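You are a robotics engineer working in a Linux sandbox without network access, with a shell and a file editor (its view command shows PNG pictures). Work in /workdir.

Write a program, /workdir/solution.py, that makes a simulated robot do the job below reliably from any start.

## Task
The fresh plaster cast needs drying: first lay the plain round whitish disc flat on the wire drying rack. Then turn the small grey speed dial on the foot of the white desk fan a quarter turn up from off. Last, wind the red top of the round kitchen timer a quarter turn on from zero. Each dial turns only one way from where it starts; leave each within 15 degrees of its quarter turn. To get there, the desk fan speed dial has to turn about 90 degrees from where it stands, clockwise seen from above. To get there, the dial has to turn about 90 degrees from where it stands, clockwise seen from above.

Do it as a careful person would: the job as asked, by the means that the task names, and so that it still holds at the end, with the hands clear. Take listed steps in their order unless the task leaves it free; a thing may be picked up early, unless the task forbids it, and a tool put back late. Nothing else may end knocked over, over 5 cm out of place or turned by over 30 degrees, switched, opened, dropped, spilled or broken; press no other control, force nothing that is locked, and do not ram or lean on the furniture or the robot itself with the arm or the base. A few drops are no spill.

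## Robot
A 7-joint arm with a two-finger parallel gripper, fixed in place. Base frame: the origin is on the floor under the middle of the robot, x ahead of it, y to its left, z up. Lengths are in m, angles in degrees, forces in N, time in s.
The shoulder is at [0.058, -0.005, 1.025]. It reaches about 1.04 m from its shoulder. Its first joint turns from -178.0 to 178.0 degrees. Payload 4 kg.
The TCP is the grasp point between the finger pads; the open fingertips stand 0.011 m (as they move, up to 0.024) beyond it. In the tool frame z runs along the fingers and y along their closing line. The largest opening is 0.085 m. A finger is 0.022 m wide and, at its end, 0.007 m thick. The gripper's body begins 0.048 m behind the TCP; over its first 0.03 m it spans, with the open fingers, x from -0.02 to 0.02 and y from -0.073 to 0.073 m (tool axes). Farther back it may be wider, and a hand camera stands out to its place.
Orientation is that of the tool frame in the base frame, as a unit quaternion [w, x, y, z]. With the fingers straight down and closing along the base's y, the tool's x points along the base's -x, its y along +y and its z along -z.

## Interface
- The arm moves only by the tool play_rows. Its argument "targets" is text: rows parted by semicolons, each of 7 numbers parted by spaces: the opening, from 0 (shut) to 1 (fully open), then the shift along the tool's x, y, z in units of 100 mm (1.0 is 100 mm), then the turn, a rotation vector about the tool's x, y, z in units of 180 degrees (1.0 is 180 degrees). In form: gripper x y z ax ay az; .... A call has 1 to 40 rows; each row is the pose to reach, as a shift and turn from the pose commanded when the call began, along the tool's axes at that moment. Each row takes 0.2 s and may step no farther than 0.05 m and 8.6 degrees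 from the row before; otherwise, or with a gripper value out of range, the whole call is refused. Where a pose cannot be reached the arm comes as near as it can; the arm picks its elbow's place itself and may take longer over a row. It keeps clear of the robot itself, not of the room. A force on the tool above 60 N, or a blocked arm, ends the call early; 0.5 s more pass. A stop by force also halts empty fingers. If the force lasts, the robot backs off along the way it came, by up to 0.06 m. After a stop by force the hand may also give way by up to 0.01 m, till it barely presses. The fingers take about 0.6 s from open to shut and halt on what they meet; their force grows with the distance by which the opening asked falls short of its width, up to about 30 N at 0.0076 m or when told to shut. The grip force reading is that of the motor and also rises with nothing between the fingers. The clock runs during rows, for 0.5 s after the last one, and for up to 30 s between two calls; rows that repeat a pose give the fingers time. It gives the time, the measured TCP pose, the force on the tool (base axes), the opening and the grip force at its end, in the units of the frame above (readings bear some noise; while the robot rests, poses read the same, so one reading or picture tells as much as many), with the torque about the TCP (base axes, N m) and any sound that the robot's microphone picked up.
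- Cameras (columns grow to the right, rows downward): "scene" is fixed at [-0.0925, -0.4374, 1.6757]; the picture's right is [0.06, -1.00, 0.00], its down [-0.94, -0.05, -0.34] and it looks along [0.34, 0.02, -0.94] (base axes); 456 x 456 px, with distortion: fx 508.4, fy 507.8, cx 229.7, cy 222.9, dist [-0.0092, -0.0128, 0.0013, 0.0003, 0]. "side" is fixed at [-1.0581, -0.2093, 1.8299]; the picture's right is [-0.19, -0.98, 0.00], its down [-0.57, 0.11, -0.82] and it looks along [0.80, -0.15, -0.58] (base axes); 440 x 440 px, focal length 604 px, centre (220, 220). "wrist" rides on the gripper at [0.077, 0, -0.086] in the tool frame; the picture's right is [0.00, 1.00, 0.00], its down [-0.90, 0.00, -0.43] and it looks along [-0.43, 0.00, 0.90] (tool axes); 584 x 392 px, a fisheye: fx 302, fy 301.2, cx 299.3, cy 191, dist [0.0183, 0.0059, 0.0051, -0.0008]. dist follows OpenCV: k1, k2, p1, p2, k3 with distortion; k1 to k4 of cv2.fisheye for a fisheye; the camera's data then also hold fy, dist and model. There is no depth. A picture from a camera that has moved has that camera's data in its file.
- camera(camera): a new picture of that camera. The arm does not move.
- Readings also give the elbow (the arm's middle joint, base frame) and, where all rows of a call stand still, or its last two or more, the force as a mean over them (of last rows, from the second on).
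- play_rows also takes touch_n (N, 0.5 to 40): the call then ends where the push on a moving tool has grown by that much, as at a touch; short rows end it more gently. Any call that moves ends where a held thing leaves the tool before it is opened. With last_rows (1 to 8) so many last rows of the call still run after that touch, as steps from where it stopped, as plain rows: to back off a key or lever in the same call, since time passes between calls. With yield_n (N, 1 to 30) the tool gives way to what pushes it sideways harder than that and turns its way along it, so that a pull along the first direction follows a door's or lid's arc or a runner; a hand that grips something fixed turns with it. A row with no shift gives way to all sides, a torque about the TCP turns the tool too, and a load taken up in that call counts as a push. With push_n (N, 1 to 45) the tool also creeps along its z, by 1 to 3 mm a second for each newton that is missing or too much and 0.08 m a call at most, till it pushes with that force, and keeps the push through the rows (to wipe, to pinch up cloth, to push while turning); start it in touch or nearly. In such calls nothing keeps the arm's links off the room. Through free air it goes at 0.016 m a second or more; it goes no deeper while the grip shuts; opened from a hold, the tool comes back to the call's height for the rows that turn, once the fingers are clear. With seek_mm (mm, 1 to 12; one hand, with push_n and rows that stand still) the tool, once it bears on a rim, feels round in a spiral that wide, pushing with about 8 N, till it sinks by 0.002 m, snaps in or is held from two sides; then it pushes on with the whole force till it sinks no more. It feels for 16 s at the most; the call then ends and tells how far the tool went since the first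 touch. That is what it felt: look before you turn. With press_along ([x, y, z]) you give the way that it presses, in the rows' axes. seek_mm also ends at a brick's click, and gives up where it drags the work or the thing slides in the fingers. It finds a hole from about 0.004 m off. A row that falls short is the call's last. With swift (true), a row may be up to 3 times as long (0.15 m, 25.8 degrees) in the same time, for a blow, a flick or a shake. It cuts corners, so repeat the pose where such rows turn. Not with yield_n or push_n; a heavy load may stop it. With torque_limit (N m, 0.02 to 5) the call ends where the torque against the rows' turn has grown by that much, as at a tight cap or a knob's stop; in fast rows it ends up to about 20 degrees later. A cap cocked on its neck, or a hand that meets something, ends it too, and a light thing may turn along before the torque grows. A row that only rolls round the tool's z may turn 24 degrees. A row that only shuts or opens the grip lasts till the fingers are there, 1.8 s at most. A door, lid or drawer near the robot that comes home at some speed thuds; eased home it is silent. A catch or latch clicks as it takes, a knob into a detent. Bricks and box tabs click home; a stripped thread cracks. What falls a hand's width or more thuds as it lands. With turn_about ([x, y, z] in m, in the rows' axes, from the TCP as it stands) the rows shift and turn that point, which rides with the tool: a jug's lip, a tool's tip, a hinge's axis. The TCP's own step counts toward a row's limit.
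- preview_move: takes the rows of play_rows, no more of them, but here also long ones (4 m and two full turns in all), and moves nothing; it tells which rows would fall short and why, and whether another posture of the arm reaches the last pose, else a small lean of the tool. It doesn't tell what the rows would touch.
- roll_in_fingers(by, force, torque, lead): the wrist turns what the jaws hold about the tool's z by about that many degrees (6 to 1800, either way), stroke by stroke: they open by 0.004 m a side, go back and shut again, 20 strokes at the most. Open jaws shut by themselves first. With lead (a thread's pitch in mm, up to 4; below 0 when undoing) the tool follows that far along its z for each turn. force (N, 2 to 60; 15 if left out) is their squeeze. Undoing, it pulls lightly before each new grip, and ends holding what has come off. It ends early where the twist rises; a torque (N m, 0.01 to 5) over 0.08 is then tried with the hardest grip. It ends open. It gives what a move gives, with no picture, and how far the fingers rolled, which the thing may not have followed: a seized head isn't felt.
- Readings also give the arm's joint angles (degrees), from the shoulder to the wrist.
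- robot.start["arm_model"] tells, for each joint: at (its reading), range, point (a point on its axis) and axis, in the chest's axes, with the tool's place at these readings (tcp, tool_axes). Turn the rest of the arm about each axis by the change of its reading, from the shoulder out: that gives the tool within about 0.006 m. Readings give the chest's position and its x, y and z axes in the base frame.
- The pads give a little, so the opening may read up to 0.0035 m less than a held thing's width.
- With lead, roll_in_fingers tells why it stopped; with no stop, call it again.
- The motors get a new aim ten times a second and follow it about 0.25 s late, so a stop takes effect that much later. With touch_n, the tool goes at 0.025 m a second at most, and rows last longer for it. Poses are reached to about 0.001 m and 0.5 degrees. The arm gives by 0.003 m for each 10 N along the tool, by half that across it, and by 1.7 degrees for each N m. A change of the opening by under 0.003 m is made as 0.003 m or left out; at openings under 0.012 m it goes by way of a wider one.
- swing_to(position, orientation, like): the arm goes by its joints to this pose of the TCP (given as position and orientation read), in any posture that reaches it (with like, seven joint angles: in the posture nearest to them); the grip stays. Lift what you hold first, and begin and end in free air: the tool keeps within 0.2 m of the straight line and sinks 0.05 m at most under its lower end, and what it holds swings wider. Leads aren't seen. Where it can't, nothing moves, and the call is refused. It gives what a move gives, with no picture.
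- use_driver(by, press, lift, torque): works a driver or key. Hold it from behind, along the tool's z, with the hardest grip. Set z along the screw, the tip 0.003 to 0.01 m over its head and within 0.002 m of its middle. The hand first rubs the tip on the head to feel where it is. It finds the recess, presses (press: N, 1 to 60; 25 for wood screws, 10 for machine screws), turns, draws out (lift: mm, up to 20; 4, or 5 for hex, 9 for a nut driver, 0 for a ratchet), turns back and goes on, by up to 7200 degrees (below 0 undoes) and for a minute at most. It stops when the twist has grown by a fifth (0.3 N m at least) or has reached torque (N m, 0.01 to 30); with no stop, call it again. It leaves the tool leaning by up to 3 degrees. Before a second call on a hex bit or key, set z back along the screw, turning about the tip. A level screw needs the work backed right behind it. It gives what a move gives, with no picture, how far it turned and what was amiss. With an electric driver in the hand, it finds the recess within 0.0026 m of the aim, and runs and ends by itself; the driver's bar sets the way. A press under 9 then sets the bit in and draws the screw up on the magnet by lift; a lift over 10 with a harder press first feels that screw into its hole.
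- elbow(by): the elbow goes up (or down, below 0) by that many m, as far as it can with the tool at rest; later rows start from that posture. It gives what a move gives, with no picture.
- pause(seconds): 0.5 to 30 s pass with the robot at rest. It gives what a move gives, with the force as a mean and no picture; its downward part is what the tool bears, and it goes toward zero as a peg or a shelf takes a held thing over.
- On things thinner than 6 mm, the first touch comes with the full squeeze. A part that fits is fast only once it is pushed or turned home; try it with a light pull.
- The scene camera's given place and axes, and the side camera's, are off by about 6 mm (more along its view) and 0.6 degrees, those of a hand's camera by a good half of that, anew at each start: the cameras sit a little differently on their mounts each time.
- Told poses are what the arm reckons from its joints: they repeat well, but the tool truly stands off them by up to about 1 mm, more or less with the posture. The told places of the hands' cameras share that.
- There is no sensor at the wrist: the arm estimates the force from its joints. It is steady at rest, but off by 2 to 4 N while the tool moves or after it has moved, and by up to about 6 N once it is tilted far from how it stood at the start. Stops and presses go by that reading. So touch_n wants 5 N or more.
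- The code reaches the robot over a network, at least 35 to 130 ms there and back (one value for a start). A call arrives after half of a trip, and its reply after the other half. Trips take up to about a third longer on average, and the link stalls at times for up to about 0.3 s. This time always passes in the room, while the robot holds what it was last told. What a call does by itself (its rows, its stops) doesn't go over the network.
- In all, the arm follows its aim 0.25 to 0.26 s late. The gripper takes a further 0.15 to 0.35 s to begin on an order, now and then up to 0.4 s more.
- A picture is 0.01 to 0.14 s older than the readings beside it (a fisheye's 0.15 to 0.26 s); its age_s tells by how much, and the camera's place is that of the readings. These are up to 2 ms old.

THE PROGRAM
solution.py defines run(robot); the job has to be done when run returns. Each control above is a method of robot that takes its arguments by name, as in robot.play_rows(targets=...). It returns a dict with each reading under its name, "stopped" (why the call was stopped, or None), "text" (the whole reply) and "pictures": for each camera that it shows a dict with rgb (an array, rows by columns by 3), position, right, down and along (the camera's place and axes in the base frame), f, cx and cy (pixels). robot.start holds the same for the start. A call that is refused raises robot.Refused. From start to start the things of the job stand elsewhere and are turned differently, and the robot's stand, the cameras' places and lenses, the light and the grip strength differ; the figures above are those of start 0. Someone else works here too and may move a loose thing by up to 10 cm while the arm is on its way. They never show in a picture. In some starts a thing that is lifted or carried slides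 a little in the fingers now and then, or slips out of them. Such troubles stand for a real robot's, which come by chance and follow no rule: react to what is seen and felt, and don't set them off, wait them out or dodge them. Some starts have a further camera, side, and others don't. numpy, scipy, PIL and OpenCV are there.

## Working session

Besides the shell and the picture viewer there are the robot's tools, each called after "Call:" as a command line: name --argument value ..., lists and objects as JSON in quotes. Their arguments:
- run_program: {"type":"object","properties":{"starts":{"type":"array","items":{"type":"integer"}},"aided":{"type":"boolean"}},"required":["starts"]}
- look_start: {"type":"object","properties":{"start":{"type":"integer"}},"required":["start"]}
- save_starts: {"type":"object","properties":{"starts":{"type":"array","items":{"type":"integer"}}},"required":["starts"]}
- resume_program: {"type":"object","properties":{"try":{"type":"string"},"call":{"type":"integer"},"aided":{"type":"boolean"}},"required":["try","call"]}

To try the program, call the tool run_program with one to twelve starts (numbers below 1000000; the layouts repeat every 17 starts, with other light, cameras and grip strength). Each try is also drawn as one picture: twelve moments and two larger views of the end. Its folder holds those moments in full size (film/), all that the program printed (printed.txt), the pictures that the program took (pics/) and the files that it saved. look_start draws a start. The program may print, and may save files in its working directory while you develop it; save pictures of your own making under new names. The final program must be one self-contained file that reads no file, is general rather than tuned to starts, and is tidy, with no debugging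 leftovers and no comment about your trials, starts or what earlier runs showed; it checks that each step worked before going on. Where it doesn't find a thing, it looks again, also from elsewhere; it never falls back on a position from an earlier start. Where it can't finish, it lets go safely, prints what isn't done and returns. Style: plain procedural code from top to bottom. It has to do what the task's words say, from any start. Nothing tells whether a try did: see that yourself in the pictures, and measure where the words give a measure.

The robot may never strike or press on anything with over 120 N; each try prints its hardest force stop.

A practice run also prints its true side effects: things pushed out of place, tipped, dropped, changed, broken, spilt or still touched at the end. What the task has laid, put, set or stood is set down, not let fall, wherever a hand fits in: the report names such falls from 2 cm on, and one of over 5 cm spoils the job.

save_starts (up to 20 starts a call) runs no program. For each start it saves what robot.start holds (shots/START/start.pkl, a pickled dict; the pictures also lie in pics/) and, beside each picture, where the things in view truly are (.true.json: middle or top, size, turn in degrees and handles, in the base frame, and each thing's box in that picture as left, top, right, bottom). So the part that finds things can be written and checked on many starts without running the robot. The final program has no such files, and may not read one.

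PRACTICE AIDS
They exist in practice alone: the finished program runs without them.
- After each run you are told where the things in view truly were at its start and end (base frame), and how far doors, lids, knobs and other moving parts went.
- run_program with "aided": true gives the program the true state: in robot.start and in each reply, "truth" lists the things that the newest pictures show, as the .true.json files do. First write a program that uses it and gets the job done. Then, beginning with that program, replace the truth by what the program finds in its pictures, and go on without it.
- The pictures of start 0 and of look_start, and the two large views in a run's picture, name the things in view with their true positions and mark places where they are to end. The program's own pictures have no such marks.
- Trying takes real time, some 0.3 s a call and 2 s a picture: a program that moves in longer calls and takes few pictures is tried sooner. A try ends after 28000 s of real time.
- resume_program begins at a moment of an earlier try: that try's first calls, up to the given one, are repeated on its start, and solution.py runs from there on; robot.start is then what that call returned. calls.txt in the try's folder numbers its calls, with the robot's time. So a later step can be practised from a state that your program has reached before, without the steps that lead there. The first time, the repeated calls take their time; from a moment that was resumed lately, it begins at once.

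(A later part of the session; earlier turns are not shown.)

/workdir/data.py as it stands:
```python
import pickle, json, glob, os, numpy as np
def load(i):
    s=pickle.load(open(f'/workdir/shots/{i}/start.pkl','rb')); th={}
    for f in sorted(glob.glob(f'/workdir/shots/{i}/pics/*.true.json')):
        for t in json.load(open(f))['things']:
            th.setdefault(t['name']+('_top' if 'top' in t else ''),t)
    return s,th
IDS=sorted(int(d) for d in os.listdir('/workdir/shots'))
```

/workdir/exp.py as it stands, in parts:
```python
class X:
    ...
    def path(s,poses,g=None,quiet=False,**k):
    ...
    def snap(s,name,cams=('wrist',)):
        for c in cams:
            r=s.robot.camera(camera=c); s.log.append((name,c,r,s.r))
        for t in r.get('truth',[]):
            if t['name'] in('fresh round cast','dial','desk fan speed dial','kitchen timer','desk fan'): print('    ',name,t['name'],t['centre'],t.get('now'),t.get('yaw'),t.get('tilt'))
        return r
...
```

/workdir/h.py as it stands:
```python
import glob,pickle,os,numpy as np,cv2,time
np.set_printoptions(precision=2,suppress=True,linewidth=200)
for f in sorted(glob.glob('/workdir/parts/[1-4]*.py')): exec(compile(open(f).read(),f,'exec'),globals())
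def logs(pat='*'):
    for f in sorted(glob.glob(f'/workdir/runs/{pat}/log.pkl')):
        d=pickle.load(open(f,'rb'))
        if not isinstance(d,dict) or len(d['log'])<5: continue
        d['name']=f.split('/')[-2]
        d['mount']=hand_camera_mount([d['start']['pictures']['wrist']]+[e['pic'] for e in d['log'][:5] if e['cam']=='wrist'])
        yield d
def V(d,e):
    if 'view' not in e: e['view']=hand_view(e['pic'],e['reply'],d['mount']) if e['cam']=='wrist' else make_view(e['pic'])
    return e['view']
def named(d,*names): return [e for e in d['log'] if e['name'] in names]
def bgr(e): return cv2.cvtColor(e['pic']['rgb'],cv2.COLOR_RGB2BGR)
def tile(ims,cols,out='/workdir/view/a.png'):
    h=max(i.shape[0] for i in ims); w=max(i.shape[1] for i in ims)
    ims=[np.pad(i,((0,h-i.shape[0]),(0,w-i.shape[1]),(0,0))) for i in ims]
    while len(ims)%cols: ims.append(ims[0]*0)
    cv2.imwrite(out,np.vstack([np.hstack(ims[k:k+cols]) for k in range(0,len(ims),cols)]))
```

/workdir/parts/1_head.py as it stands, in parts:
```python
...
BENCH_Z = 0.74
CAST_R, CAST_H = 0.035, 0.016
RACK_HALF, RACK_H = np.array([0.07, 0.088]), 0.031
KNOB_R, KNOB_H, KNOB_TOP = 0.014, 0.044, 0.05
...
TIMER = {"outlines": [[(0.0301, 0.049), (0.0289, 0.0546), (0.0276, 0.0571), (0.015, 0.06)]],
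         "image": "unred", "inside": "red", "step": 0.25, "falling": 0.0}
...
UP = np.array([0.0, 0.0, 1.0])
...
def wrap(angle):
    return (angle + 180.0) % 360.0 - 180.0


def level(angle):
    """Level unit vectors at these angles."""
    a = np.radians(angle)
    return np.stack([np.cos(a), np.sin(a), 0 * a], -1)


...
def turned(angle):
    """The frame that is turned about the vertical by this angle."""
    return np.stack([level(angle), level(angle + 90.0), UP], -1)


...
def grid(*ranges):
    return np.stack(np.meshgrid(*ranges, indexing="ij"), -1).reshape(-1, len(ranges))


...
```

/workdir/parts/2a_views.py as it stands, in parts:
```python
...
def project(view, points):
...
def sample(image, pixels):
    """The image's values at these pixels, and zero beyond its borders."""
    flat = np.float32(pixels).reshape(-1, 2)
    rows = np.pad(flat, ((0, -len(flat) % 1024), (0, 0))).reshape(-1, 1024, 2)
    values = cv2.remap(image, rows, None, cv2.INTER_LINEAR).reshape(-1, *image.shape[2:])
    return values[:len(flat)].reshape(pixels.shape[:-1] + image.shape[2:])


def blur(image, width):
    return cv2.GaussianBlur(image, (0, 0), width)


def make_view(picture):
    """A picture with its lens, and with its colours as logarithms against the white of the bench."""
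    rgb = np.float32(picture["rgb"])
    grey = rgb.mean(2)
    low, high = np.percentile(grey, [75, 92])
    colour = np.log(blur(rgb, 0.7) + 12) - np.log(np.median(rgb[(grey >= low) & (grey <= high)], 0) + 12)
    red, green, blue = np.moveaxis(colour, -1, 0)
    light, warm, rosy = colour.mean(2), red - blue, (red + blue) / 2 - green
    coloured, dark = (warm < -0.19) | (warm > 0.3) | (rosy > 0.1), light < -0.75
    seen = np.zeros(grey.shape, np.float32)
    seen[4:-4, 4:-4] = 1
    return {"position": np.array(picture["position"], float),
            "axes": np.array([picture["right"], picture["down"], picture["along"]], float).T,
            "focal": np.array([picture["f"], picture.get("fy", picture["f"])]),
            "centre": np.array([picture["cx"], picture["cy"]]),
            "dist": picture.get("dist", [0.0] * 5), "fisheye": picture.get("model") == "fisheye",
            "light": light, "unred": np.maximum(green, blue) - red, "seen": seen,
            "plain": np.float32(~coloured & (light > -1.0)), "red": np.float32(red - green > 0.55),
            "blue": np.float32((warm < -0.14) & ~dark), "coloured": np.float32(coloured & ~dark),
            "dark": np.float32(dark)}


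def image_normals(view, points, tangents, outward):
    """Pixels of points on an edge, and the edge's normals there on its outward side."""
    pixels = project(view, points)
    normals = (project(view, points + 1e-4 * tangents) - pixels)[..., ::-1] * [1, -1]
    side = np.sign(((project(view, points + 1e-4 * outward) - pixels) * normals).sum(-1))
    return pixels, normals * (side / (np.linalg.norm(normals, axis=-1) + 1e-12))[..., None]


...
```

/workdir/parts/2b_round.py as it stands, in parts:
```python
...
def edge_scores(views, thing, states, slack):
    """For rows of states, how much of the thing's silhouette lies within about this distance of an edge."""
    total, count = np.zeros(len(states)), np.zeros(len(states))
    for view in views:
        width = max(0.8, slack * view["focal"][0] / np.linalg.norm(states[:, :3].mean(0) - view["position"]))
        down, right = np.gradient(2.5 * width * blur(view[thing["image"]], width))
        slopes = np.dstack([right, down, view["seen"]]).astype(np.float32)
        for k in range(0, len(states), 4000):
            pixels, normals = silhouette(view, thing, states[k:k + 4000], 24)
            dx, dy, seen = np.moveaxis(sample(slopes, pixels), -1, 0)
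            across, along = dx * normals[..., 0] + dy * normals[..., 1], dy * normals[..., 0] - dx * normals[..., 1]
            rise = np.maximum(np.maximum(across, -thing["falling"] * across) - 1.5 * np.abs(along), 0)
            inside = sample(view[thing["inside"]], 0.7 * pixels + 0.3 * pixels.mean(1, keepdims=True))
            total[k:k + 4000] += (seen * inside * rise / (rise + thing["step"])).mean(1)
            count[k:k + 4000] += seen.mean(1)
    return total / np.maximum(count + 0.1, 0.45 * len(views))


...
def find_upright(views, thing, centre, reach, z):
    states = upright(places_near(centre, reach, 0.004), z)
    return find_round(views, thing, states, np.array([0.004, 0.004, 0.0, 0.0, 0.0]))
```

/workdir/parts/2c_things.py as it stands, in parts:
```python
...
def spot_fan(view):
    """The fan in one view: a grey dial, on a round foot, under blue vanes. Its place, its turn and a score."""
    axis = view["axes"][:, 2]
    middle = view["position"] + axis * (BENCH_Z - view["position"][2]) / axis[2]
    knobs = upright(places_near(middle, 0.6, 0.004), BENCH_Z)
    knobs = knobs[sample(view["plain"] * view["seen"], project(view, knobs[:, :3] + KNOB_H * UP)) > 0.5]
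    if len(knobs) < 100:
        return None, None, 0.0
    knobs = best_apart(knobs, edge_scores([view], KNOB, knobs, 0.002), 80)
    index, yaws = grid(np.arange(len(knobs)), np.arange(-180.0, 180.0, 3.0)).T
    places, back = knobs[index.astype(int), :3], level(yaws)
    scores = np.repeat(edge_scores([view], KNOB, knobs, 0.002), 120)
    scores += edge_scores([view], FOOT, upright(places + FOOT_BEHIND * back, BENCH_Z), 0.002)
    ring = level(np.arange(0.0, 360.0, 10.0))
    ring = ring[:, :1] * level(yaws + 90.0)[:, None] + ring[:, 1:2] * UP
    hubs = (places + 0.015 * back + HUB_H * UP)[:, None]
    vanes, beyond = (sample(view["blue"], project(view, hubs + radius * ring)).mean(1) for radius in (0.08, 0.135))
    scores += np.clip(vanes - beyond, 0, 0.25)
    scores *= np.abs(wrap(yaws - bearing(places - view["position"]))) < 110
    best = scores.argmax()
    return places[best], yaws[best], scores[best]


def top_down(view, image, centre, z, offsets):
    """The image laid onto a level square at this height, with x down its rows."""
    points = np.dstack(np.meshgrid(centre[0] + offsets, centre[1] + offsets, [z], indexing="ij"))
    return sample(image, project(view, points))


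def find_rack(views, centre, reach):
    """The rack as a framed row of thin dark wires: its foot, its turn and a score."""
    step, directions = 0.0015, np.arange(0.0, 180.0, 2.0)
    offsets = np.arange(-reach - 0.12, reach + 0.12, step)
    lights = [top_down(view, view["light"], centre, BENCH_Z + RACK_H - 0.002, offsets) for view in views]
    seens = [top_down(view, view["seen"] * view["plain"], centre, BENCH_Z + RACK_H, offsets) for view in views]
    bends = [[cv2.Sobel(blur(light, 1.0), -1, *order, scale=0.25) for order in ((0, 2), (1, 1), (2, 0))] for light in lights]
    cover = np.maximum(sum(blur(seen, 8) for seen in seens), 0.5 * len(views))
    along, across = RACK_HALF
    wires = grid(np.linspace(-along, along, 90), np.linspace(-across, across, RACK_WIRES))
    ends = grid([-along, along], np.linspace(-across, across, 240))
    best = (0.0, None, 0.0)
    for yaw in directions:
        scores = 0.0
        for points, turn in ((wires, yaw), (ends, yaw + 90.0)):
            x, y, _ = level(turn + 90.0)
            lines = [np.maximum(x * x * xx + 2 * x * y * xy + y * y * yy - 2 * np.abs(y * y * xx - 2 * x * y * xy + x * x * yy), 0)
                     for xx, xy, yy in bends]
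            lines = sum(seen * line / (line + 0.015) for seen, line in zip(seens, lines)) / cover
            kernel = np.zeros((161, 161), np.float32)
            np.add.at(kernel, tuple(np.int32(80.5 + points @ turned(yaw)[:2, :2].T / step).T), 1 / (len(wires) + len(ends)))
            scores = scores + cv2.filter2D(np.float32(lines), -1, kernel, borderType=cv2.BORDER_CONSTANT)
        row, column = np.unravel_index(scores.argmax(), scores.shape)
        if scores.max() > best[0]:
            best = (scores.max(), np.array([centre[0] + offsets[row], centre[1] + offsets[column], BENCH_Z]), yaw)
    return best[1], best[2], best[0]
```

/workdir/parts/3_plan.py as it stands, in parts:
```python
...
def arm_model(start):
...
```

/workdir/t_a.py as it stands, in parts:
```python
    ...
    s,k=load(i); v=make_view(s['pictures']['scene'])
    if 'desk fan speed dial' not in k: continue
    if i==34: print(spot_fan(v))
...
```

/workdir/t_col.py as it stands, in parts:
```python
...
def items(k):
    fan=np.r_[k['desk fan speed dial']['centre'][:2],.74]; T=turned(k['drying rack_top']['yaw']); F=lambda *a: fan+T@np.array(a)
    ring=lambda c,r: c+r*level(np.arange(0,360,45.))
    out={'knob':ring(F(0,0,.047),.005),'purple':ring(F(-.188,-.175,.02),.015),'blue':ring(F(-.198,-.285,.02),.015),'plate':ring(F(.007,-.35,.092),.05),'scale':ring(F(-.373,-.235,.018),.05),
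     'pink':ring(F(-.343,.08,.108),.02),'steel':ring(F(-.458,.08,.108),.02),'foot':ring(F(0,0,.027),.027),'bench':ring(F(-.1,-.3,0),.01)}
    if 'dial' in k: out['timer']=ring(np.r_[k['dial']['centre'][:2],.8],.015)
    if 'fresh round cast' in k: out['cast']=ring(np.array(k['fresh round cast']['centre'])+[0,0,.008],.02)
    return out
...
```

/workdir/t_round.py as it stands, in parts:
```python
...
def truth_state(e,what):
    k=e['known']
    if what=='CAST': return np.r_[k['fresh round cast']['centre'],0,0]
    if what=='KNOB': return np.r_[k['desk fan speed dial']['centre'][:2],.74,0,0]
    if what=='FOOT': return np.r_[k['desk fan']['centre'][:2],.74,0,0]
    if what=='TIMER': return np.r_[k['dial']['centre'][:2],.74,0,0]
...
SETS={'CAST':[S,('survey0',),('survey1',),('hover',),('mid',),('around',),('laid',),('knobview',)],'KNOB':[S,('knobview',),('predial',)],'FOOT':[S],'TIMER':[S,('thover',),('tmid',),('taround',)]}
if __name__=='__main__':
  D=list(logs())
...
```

View /workdir/view/a.png

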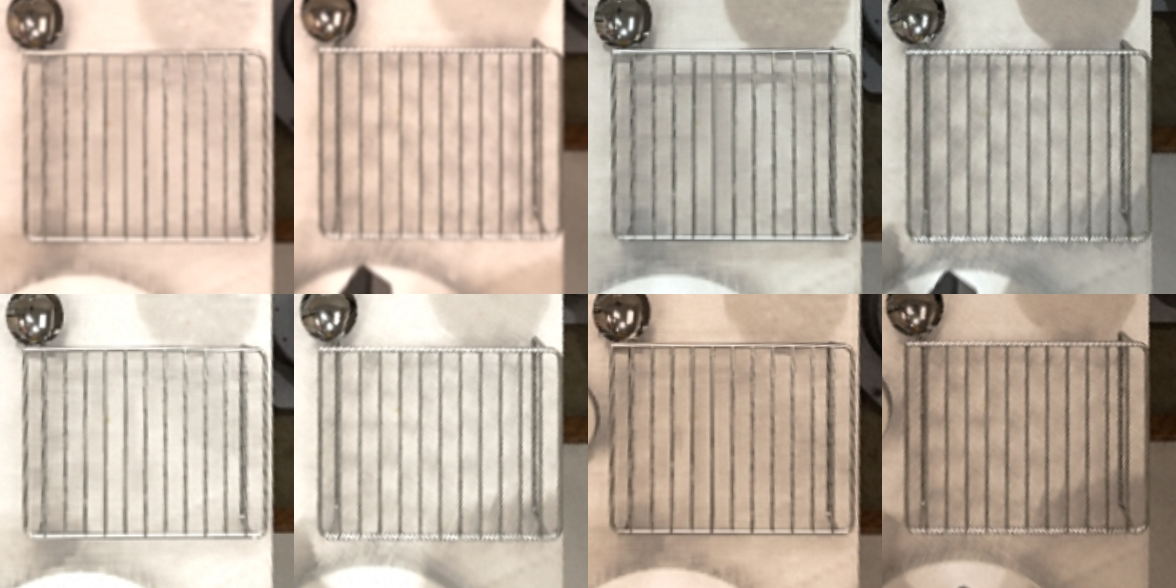

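```bash
cd /workdir; python - <<'E'
s=open('parts/2c_things.py').read()
s=s[:s.index("def find_rack")]+'''def wire_map(views, centre, offsets, direction):
    """From above, where the views show a thin line in this direction at the height of the rack's top."""
    total = cover = 0.0
    x, y, _ = level(direction + 90.0)
    for seen, xx, xy, yy in views:
        bend = x * x * xx + 2 * x * y * xy + y * y * yy
        line = np.maximum(np.maximum(bend, -0.4 * bend) - 2 * np.abs(xx + yy - bend), 0)
        total, cover = total + seen * line / (line + 0.02), cover + seen
    return np.float32(total / np.maximum(cover, 0.5 * len(views)))


def find_rack(views, centre, reach):
    """The rack as a framed row of thin wires: its foot, its turn and a score."""
    step, (along, across) = 0.0015, RACK_HALF
    offsets, bends = np.arange(-reach - 0.12, reach + 0.12, step), []
    for view in views:
        light, seen = (top_down(view, view[name], centre, BENCH_Z + RACK_H - 0.002, offsets) for name in ("light", "seen"))
        bends.append([seen] + [cv2.Sobel(blur(light, 1.2), -1, *order, scale=0.25) for order in ((0, 2), (1, 1), (2, 0))])
    wires = grid(np.linspace(-along, along, 90), np.arange(-across, across + 0.001, RACK_PITCH))
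    beyond = grid(np.linspace(-along, along, 90), [-across - RACK_PITCH, across + RACK_PITCH])
    ends = grid([-along, along], np.linspace(-across, across, 180))
    best = (None, 0.0, 0.0)
    for yaw in np.arange(0.0, 180.0, 1.5):
        kernels = np.zeros((2, 181, 181), np.float32)
        for kernel, points, weight in ((kernels[0], wires, 1), (kernels[0], beyond, -1), (kernels[1], ends, 1)):
            np.add.at(kernel, tuple(np.int32(90.5 + points @ turned(yaw)[:2, :2].T / step).T), weight)
        scores = sum(cv2.filter2D(wire_map(bends, centre, offsets, yaw + turn), -1, kernel, borderType=cv2.BORDER_CONSTANT)
                     for kernel, turn in zip(kernels, (0.0, 90.0))) / (len(wires) + len(ends))
        if scores.max() > best[2]:
            place = centre[:2] + offsets[np.array(np.unravel_index(scores.argmax(), scores.shape))]
            best = (np.r_[place, BENCH_Z], yaw, scores.max())
    return best
'''
s=s.replace("def wire_map(views, centre, offsets, direction)","def wire_map(bends, direction)").replace("in views:\n        bend =","in bends:\n        bend =").replace("0.5 * len(views)))\n\n\ndef find_rack","0.5 * len(bends)))\n\n\ndef find_rack").replace("wire_map(bends, centre, offsets, yaw + turn)","wire_map(bends, yaw + turn)")
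open('parts/2c_things.py','w').write(s)
s=open('parts/1_head.py').read()
s=s.replace("RACK_HALF, RACK_H = np.array([0.07, 0.088]), 0.031","RACK_HALF, RACK_H, RACK_PITCH = np.array([0.069, 0.09]), 0.031, 0.015")
open('parts/1_head.py','w').write(s)
E
cat > t_rack.py <<'E'
from h import *
S=('survey0','survey1','survey2')
D=list(logs())
for names,reach in((S,.3),(('survey0',),.1),(('laid',),.06),(('survey3',),.06)):
    t0=time.time(); out=[]
    for d in D:
        es=[named(d,n)[0] for n in names if named(d,n)]
        if not es: continue
        r=es[-1]['known']['drying rack_top']; c=np.array(r['top'])
        p,y,q=find_rack([V(d,e) for e in es],c+[.02,-.03,0],reach)
        q2=find_rack([V(d,e) for e in es],c+turned(r['yaw'])@[0,-.28,0],.05)[2]
        out.append('%5.1f %5.1f %4.1f q%.2f/%.2f'%(*((p-c)@turned(r['yaw']))[:2]*1000,wrap(2*(y-r['yaw']))/2,q,q2))
    print(names[0],'|'.join(out),(time.time()-t0)/len(out))
E
python t_rack.py
```

```text
survey0  -0.7  -1.4  0.0 q0.45/0.10| -1.0  -1.5  0.0 q0.53/0.11|  2.0  -1.5  0.0 q0.52/0.11|  2.0  -1.5  0.0 q0.48/0.11|  0.5   0.0  0.0 q0.45/0.11| -0.7  -3.5  0.0 q0.39/0.10| -1.0  -1.5  0.0 q0.47/0.09|  0.5  -1.5  0.0 q0.41/0.11 4.815950453281403
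survey0   0.0  -1.4  0.0 q0.48/0.12|  2.5  -1.0  0.0 q0.57/0.12|  2.5  -1.0  0.0 q0.56/0.13|  1.0  -2.5  0.0 q0.58/0.14|  1.0  -2.5  0.0 q0.52/0.12|  1.1  -2.5  0.0 q0.51/0.12|  1.0  -1.0  0.0 q0.50/0.12|  1.0  -4.0  0.0 q0.53/0.13 2.1230384409427643
laid  -4.9   0.7  0.0 q0.37/0.08| -1.0  -1.5  0.0 q0.33/0.00| -1.0   0.0  0.0 q0.49/0.06|  0.5  -0.0 -1.0 q0.45/0.13|  0.5   0.0  0.0 q0.45/0.11| -1.0   0.0  0.0 q0.39/0.03| -1.0   0.0  0.0 q0.57/0.10 2.0953889233725413
survey3  -0.7   0.7  0.0 q0.37/0.11| -1.0   0.0  0.0 q0.44/0.13|  0.5  -1.5  0.0 q0.45/0.13| -1.0  -1.5  0.0 q0.42/0.13| -1.0   0.0  0.0 q0.41/0.12|  0.5   0.0  0.0 q0.41/0.12| -1.0  -1.5  0.0 q0.53/0.13 2.1276680401393344
```

```bash
cd /workdir; cat >> parts/2c_things.py <<'E'


def map_clutter(views, centre):
    """Distances from the dark and the coloured things near this place, each as tall as the views agree it is."""
    step = 0.004
    offsets, heights = np.arange(-0.32, 0.32, step), np.arange(0.0, 0.18, step)
    corner = np.array([centre[0] + offsets[0], centre[1] + offsets[0], BENCH_Z])
    tops = np.zeros((len(offsets), len(offsets)))
    layers = np.array([[top_down(view, np.dstack([view["seen"], view["dark"], view["coloured"] - view["red"]]),
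                                 centre, BENCH_Z + height, offsets) > 0.5 for view in views]
                       for height in heights[heights < 0.13]])
    seen = layers[..., 0].sum(1)
    for kind in (1, 2):
        votes = (layers[..., 0] & layers[..., kind]).sum(1)
        solid = ndimage.binary_opening((votes == seen) & (seen >= 2), np.ones((1, 3, 3)))
        labels, _ = ndimage.label(solid)
        for number, box in enumerate(ndimage.find_objects(labels), 1):
            part = labels[box] == number
            agreement = part.sum((1, 2)) / [ndimage.binary_dilation(layer, (v > 0)[1:2, 1:2] | CROSS, 0, v > 0).sum() + 50
                                            for layer, v in zip(part, votes[box])] if False else part.sum((1, 2))
            layer = agreement.argmax()
            top = max(heights[box[0].start + layer] + 0.008, 0.03)
            tops[box[1:]] = np.maximum(tops[box[1:]], top * ndimage.binary_fill_holes(part[layer]))
    gaps = ndimage.distance_transform_edt(heights >= tops[..., None], step) - step / 2
    return corner, step, gaps
E
cat > t_clut.py <<'E'
from h import *
def picture(d,es,k,c,cl):
    corner,step,gaps=cl; tops=(gaps<0).sum(2)*step
    im=cv2.applyColorMap(np.uint8(np.clip(tops/.13,0,1)*255),cv2.COLORMAP_JET); im[tops==0]=255
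    im=cv2.resize(im,None,fx=2,fy=2,interpolation=cv2.INTER_NEAREST)
    for n,t in k.items():
        if t.get('size') and 'centre' in t and n not in('desk fan',):
            P=np.array(t['centre'])[:2]+(np.array([[-1,-1],[-1,1],[1,1],[1,-1]])*np.array(t['size'][:2])/2)@turned(t['yaw'])[:2,:2].T
            cv2.polylines(im,[np.int32(((P-corner[:2])/step*2+.5)[:,::-1])],True,(0,0,0),1)
    v=k.get('vibrating table'); h=tops[tuple(np.int32((np.array(v['centre'][:2])-corner[:2])/step).clip(0,159))] if v else 0
    cv2.putText(im,d['name'][4:]+' %.3f'%h,(3,12),0,.45,(0,0,0),1); return im
if __name__=='__main__':
  ims=[]
  for d in logs():
    es=named(d,'ready','survey0','survey1','survey2')[1:]; k=dict(d['log'][-1]['known'],**es[-1]['known']); c=np.array(k['fresh round cast']['centre'])
    t0=time.time(); cl=map_clutter([V(d,e) for e in es],c); print(time.time()-t0)
    ims.append(picture(d,es,k,c,cl))
  tile(ims,4)
E
python t_clut.py
```

```text
0.3499743938446045
0.33311891555786133
0.32683658599853516
0.32822108268737793
0.3236687183380127
0.30733251571655273
0.32253479957580566
0.34157299995422363
```

View /workdir/view/a.png

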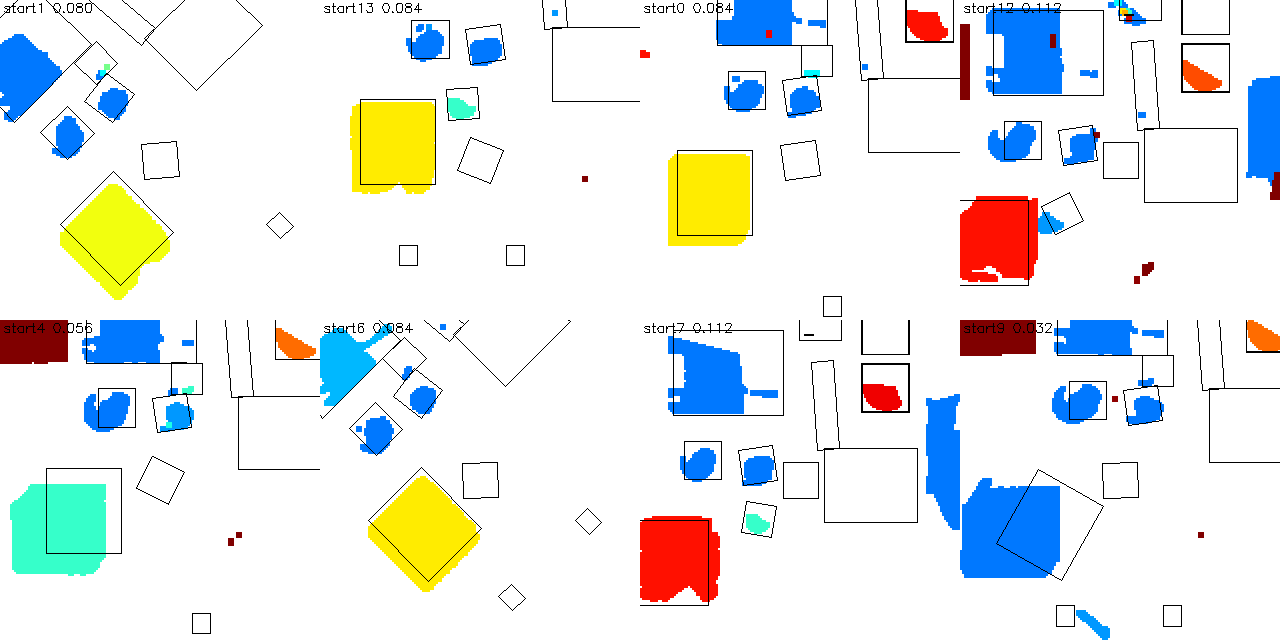

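```bash
cd /workdir; cat > t_a.py <<'E'
from h import *
ims=[]
for d in list(logs())[:6]:
    for e in named(d,'survey0'):
        v=V(d,e); im=bgr(e); m=im.copy(); m[v['coloured']>0]=(0,255,0); m[v['dark']>0]=(255,0,0); m[v['red']>0]=(0,0,255)
        ims+=[im[:330,:330],m[:330,:330]]
tile(ims,4)
E
python t_a.py
```

```text
(no output)
```

View /workdir/view/a.png

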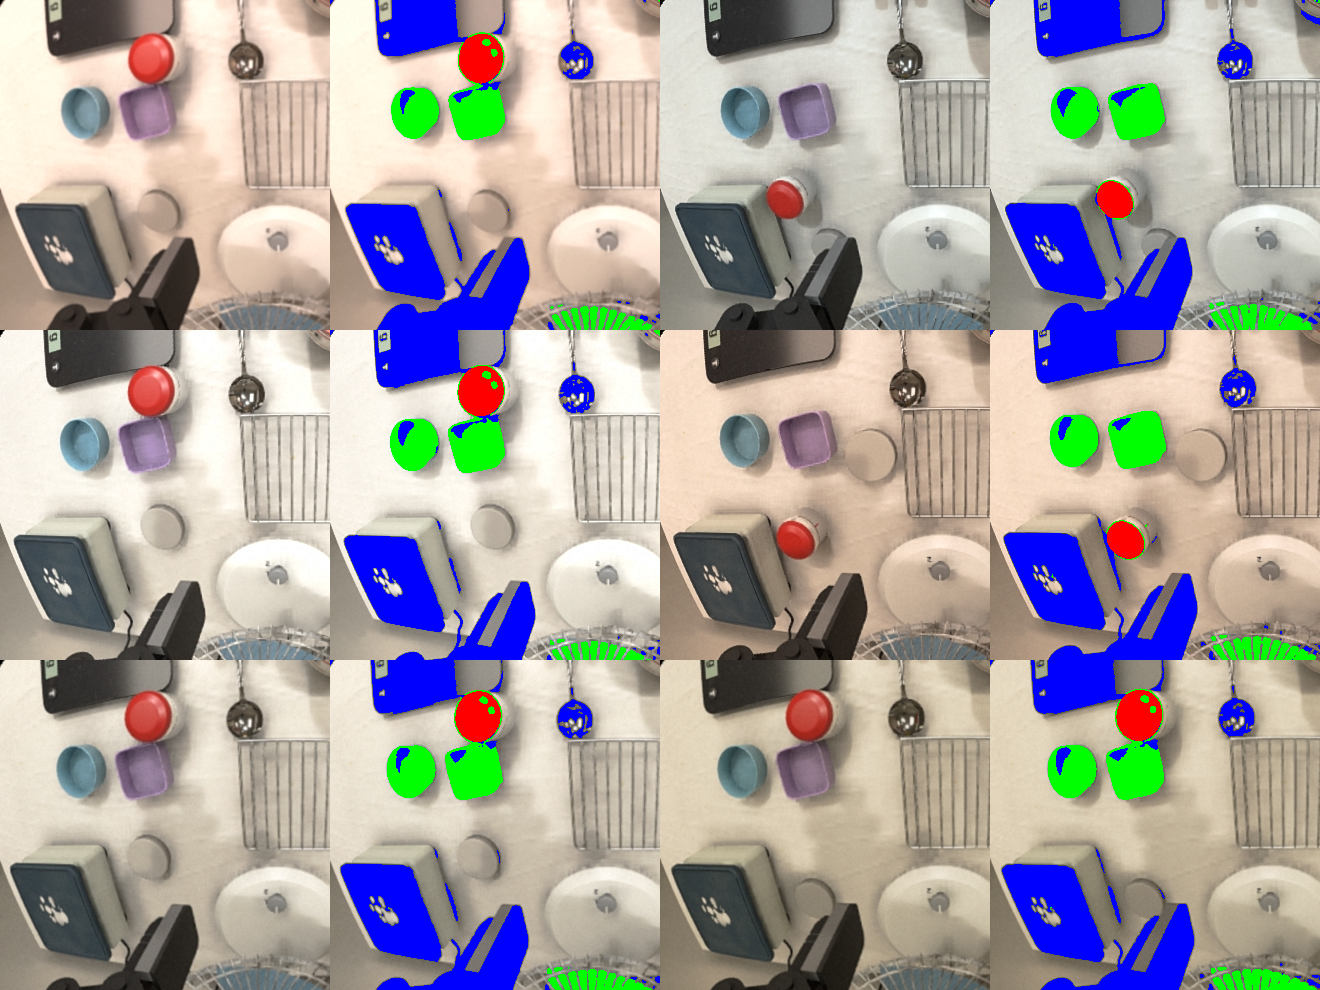

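```bash
cd /workdir; python - <<'E'
s=open('parts/2c_things.py').read()
s=s[:s.index("def map_clutter")]+'''def map_clutter(views, centre):
    """Distances from the coloured and the dark things near this place, each as tall as the views agree it is."""
    step, level_only = 0.004, np.pad(np.ones((1, 3, 3)), ((1, 1), (0, 0), (0, 0)))
    offsets, heights = np.arange(-0.32, 0.32, step), np.arange(0.0, 0.125, step)
    images = [np.dstack([view["seen"], view["coloured"], view["dark"]]) for view in views]
    layers = np.array([[top_down(view, image, centre, BENCH_Z + height, offsets) > 0.5
                        for view, image in zip(views, images)] for height in heights])
    seen, tops = layers[..., 0].sum(1), 0.0
    for kind in (1, 2):
        votes = (layers[..., 0] & layers[..., kind]).sum(1) * (seen >= 2)
        solid = (votes == seen) & (votes > 0)
        labels, count = ndimage.label(votes, level_only)
        agreement = np.bincount(labels.ravel(), solid.ravel()) / (np.bincount(labels.ravel()) + 20)
        rival = ndimage.maximum((agreement[labels] * solid).max(0) * solid, labels, np.arange(count + 1))
        real = solid & ((agreement >= rival) & (agreement > 0.45))[labels]
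        tops = np.maximum(tops, (real * np.maximum(heights + 0.01, 0.03)[:, None, None]).max(0))
    taken = np.arange(0.0, 0.2, step) < ndimage.grey_closing(tops, 7)[..., None]
    corner = np.array([centre[0] + offsets[0], centre[1] + offsets[0], BENCH_Z])
    return corner, step, ndimage.distance_transform_edt(~taken, step) - step / 2
'''
open('parts/2c_things.py','w').write(s)
s=open('parts/2a_views.py').read()
a=s.index('            "plain": np.float32'); b=s.index("\n\n\ndef image_normals")
s=s[:a]+'''            "plain": np.float32(~coloured & (light > -1.0)), "red": np.float32(bright_red),
            "blue": np.float32((warm < -0.14) & ~dark), "dark": np.float32(dark & ~coloured),
            "coloured": np.float32(coloured & ~ndimage.binary_dilation(bright_red, iterations=4))}'''+s[b:]
s=s.replace("light < -0.75\n","light < -0.75\n    bright_red = red - green > 0.55\n")
open('parts/2a_views.py','w').write(s)
E
python t_clut.py >/dev/null
```

```text
(no output)
```

View /workdir/view/a.png

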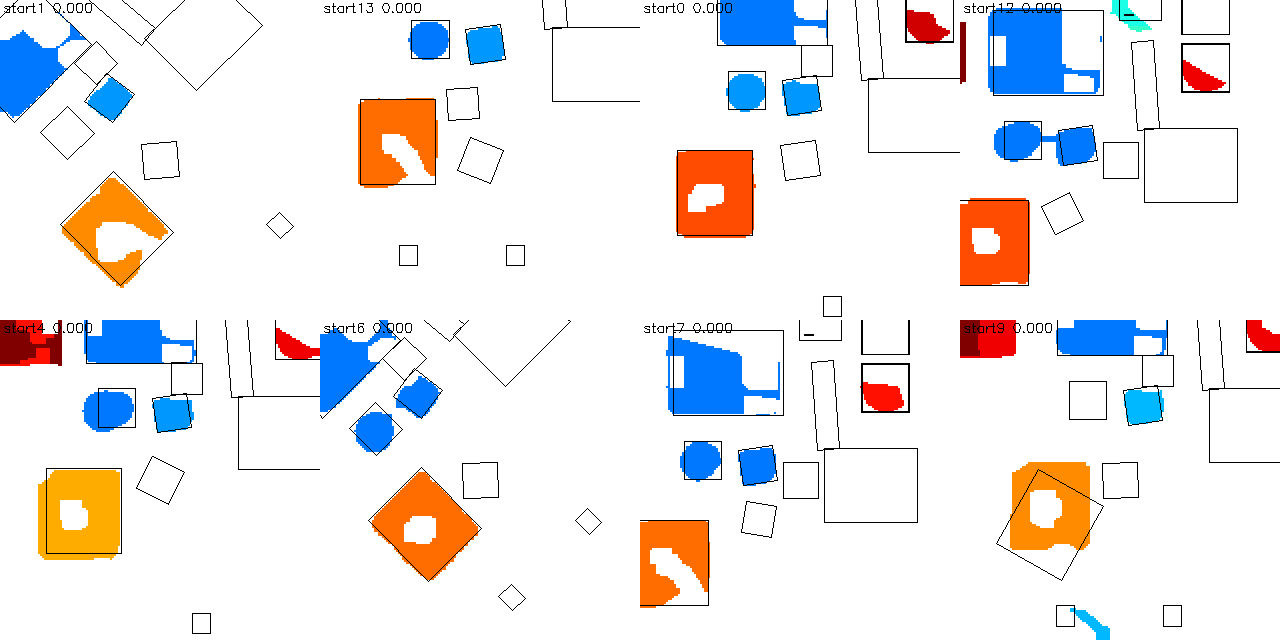

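```bash
cd /workdir; python - <<'E'
s=open('parts/2c_things.py').read()
a=s.index("        labels, count = ndimage.label(votes"); b=s.index("        tops = np.maximum(tops")
s=s[:a]+'''        labels, _ = ndimage.label(votes, level_only)
        sizes = np.bincount(labels.ravel(), solid.ravel())
        agreement = (sizes / (np.bincount(labels.ravel()) + 20))[labels] * solid
        wins = np.bincount(labels.ravel(), ((agreement == agreement.max(0)) & (agreement > 0.45)).ravel())
        real = solid & (wins > 0.5 * sizes)[labels]
'''+s[b:]
s=s.replace("ndimage.grey_closing(tops, 7)[..., None]","tops[..., None]")
s=s.replace('''np.dstack([view["seen"], view["coloured"], view["dark"]])''','''np.dstack([view["seen"], view["coloured"], view["dark"]])''')
open('parts/2c_things.py','w').write(s)
s=open('parts/2a_views.py').read()
s=s.replace("np.float32(coloured & ~ndimage.binary_dilation(bright_red, iterations=4))","np.float32(ndimage.binary_fill_holes(coloured) & ~ndimage.binary_dilation(bright_red, None, 4))")
open('parts/2a_views.py','w').write(s)
E
python t_clut.py >/dev/null; python - <<'E'
import sys; sys.path.insert(0,'/workdir')
from h import *
from data import load,IDS
for L in range(17):
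    k={}
    for i in range(L,100,17): k=dict(load(i)[1],**k)
    yaw=k['drying rack_top']['yaw']; f=np.array(k['desk fan speed dial']['centre']); T=turned(yaw)
    g=lambda p:((np.array(p)-f)@T)[:2].round(3).tolist()
    sh=[arm_model(load(i)[0])['points'][1] for i in range(L,100,17)]
    print(L,yaw,'cast',g(k['fresh round cast']['centre']),'timer',g(k['dial']['centre']),'sh',g(sh[0]),np.ptp(sh,axis=0).round(3),sh[0][2].round(3))
E
```

```text
0 0.0 cast [-0.058, -0.178] timer [-0.257, -0.145] sh [-0.185, 0.48] [0.   0.01 0.  ] 1.025
1 45.0 cast [-0.028, -0.192] timer [-0.257, -0.145] sh [-0.145, 0.491] [0.01 0.01 0.  ] 1.025
2 0.0 cast [-0.068, -0.162] timer [-0.257, -0.145] sh [-0.185, 0.53] [0.   0.01 0.  ] 1.025
3 45.0 cast [-0.025, -0.166] timer [-0.257, -0.145] sh [-0.154, 0.538] [0.01 0.   0.  ] 1.025
4 0.0 cast [-0.053, -0.198] timer [-0.257, -0.145] sh [-0.188, 0.533] [0.   0.01 0.  ] 1.025
5 0.0 cast [-0.053, -0.209] timer [-0.257, -0.145] sh [-0.187, 0.482] [0.   0.01 0.  ] 1.025
6 45.0 cast [0.023, -0.209] timer [-0.257, -0.145] sh [-0.151, 0.498] [0.01 0.01 0.  ] 1.025
7 0.0 cast [-0.158, -0.09] timer [-0.08, -0.173] sh [-0.188, 0.486] [0.   0.01 0.  ] 1.025
8 0.0 cast [-0.057, -0.192] timer [-0.257, -0.145] sh [-0.188, 0.483] [0.   0.01 0.  ] 1.025
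9 0.0 cast [-0.038, -0.22] timer [-0.257, -0.145] sh [-0.188, 0.534] [0.   0.01 0.  ] 1.025
10 0.0 cast [-0.03, -0.165] timer [-0.257, -0.145] sh [-0.238, 0.485] [0.01 0.01 0.  ] 1.025
11 0.0 cast [-0.048, -0.213] timer [-0.257, -0.145] sh [-0.188, 0.485] [0.   0.01 0.  ] 1.025
12 0.0 cast [-0.158, -0.09] timer [-0.052, -0.206] sh [-0.188, 0.535] [0. 0. 0.] 1.025
13 0.0 cast [0.044, -0.185] timer [-0.069, -0.22] sh [-0.237, 0.482] [0.   0.01 0.  ] 1.025
14 45.0 cast [-0.158, -0.09] timer [-0.23, -0.387] sh [-0.455, 0.34] [0.01 0.01 0.  ] 1.025
15 45.0 cast [-0.092, -0.178] timer [-0.257, -0.145] sh [-0.155, 0.496] [0.   0.01 0.  ] 1.025
16 0.0 cast [-0.158, -0.09] timer [-0.093, -0.179] sh [-0.187, 0.481] [0.   0.01 0.  ] 1.025
```

View /workdir/view/a.png

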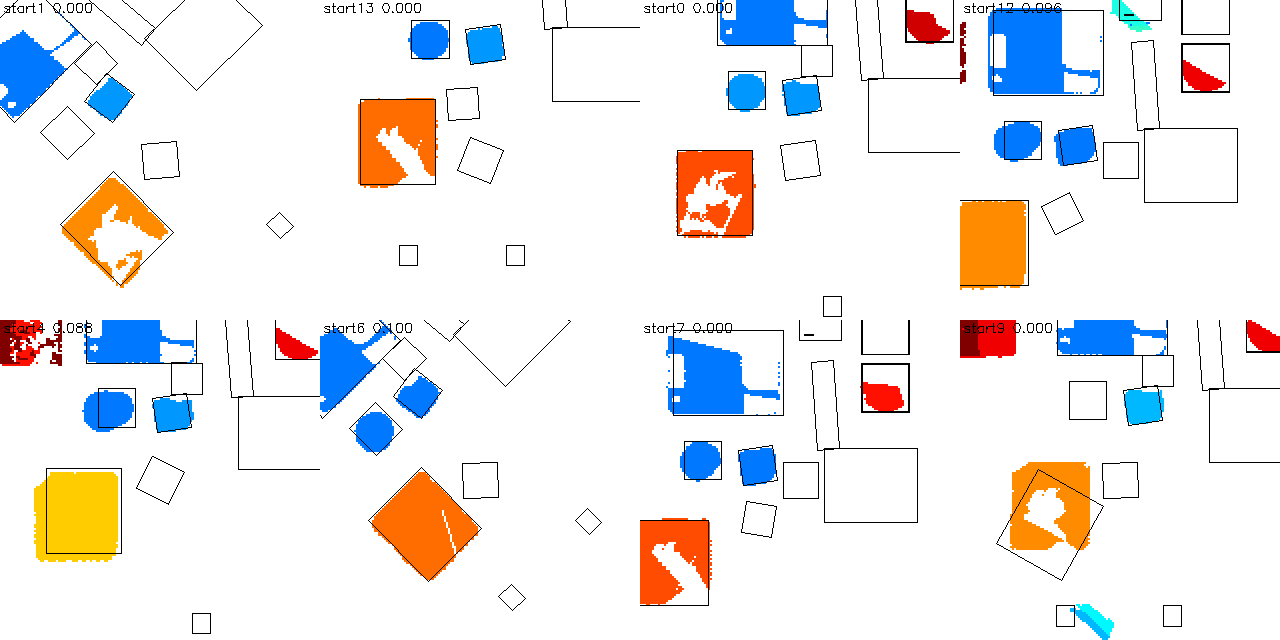

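```bash
cd /workdir; cat > t_a.py <<'E'
from h import *
from t_round import truth_state
rows=[]
for d in list(logs('011_start[07]'))+list(logs('011_start12'))+list(logs('009_start13')):
    for e in named(d,'ready','survey0','survey1','survey3','thover','tmid','tshut','tdone'):
        if e['cam']=='wrist' and e['name']=='ready': continue
        v=V(d,e); t=truth_state(e,'TIMER'); st,q=find_upright([v],TIMER,t,.025,.74)
        a=np.arange(0,360,.4); h=np.arange(.054,.018,-.0005)
        P=st[:3]+.031*level(a)[None]+h[:,None,None]*UP
        im=sample(bgr(e),project(v,P)); eye=v['position']-P; face=(eye*level(a)).sum(-1)/np.linalg.norm(eye,axis=-1)
        im[face<.05]=60; cv2.putText(im,d['name'][9:]+e['name']+' %s'%e['known'].get('kitchen timer',{}).get('yaw'),(0,12),0,.4,(0,255,0),1); rows.append(im)
n=(len(rows)+1)//2
tile([cv2.resize(r,None,fx=.75,fy=.9,interpolation=cv2.INTER_AREA) for r in rows],2)
E
python t_a.py
```

```text
(no output)
```

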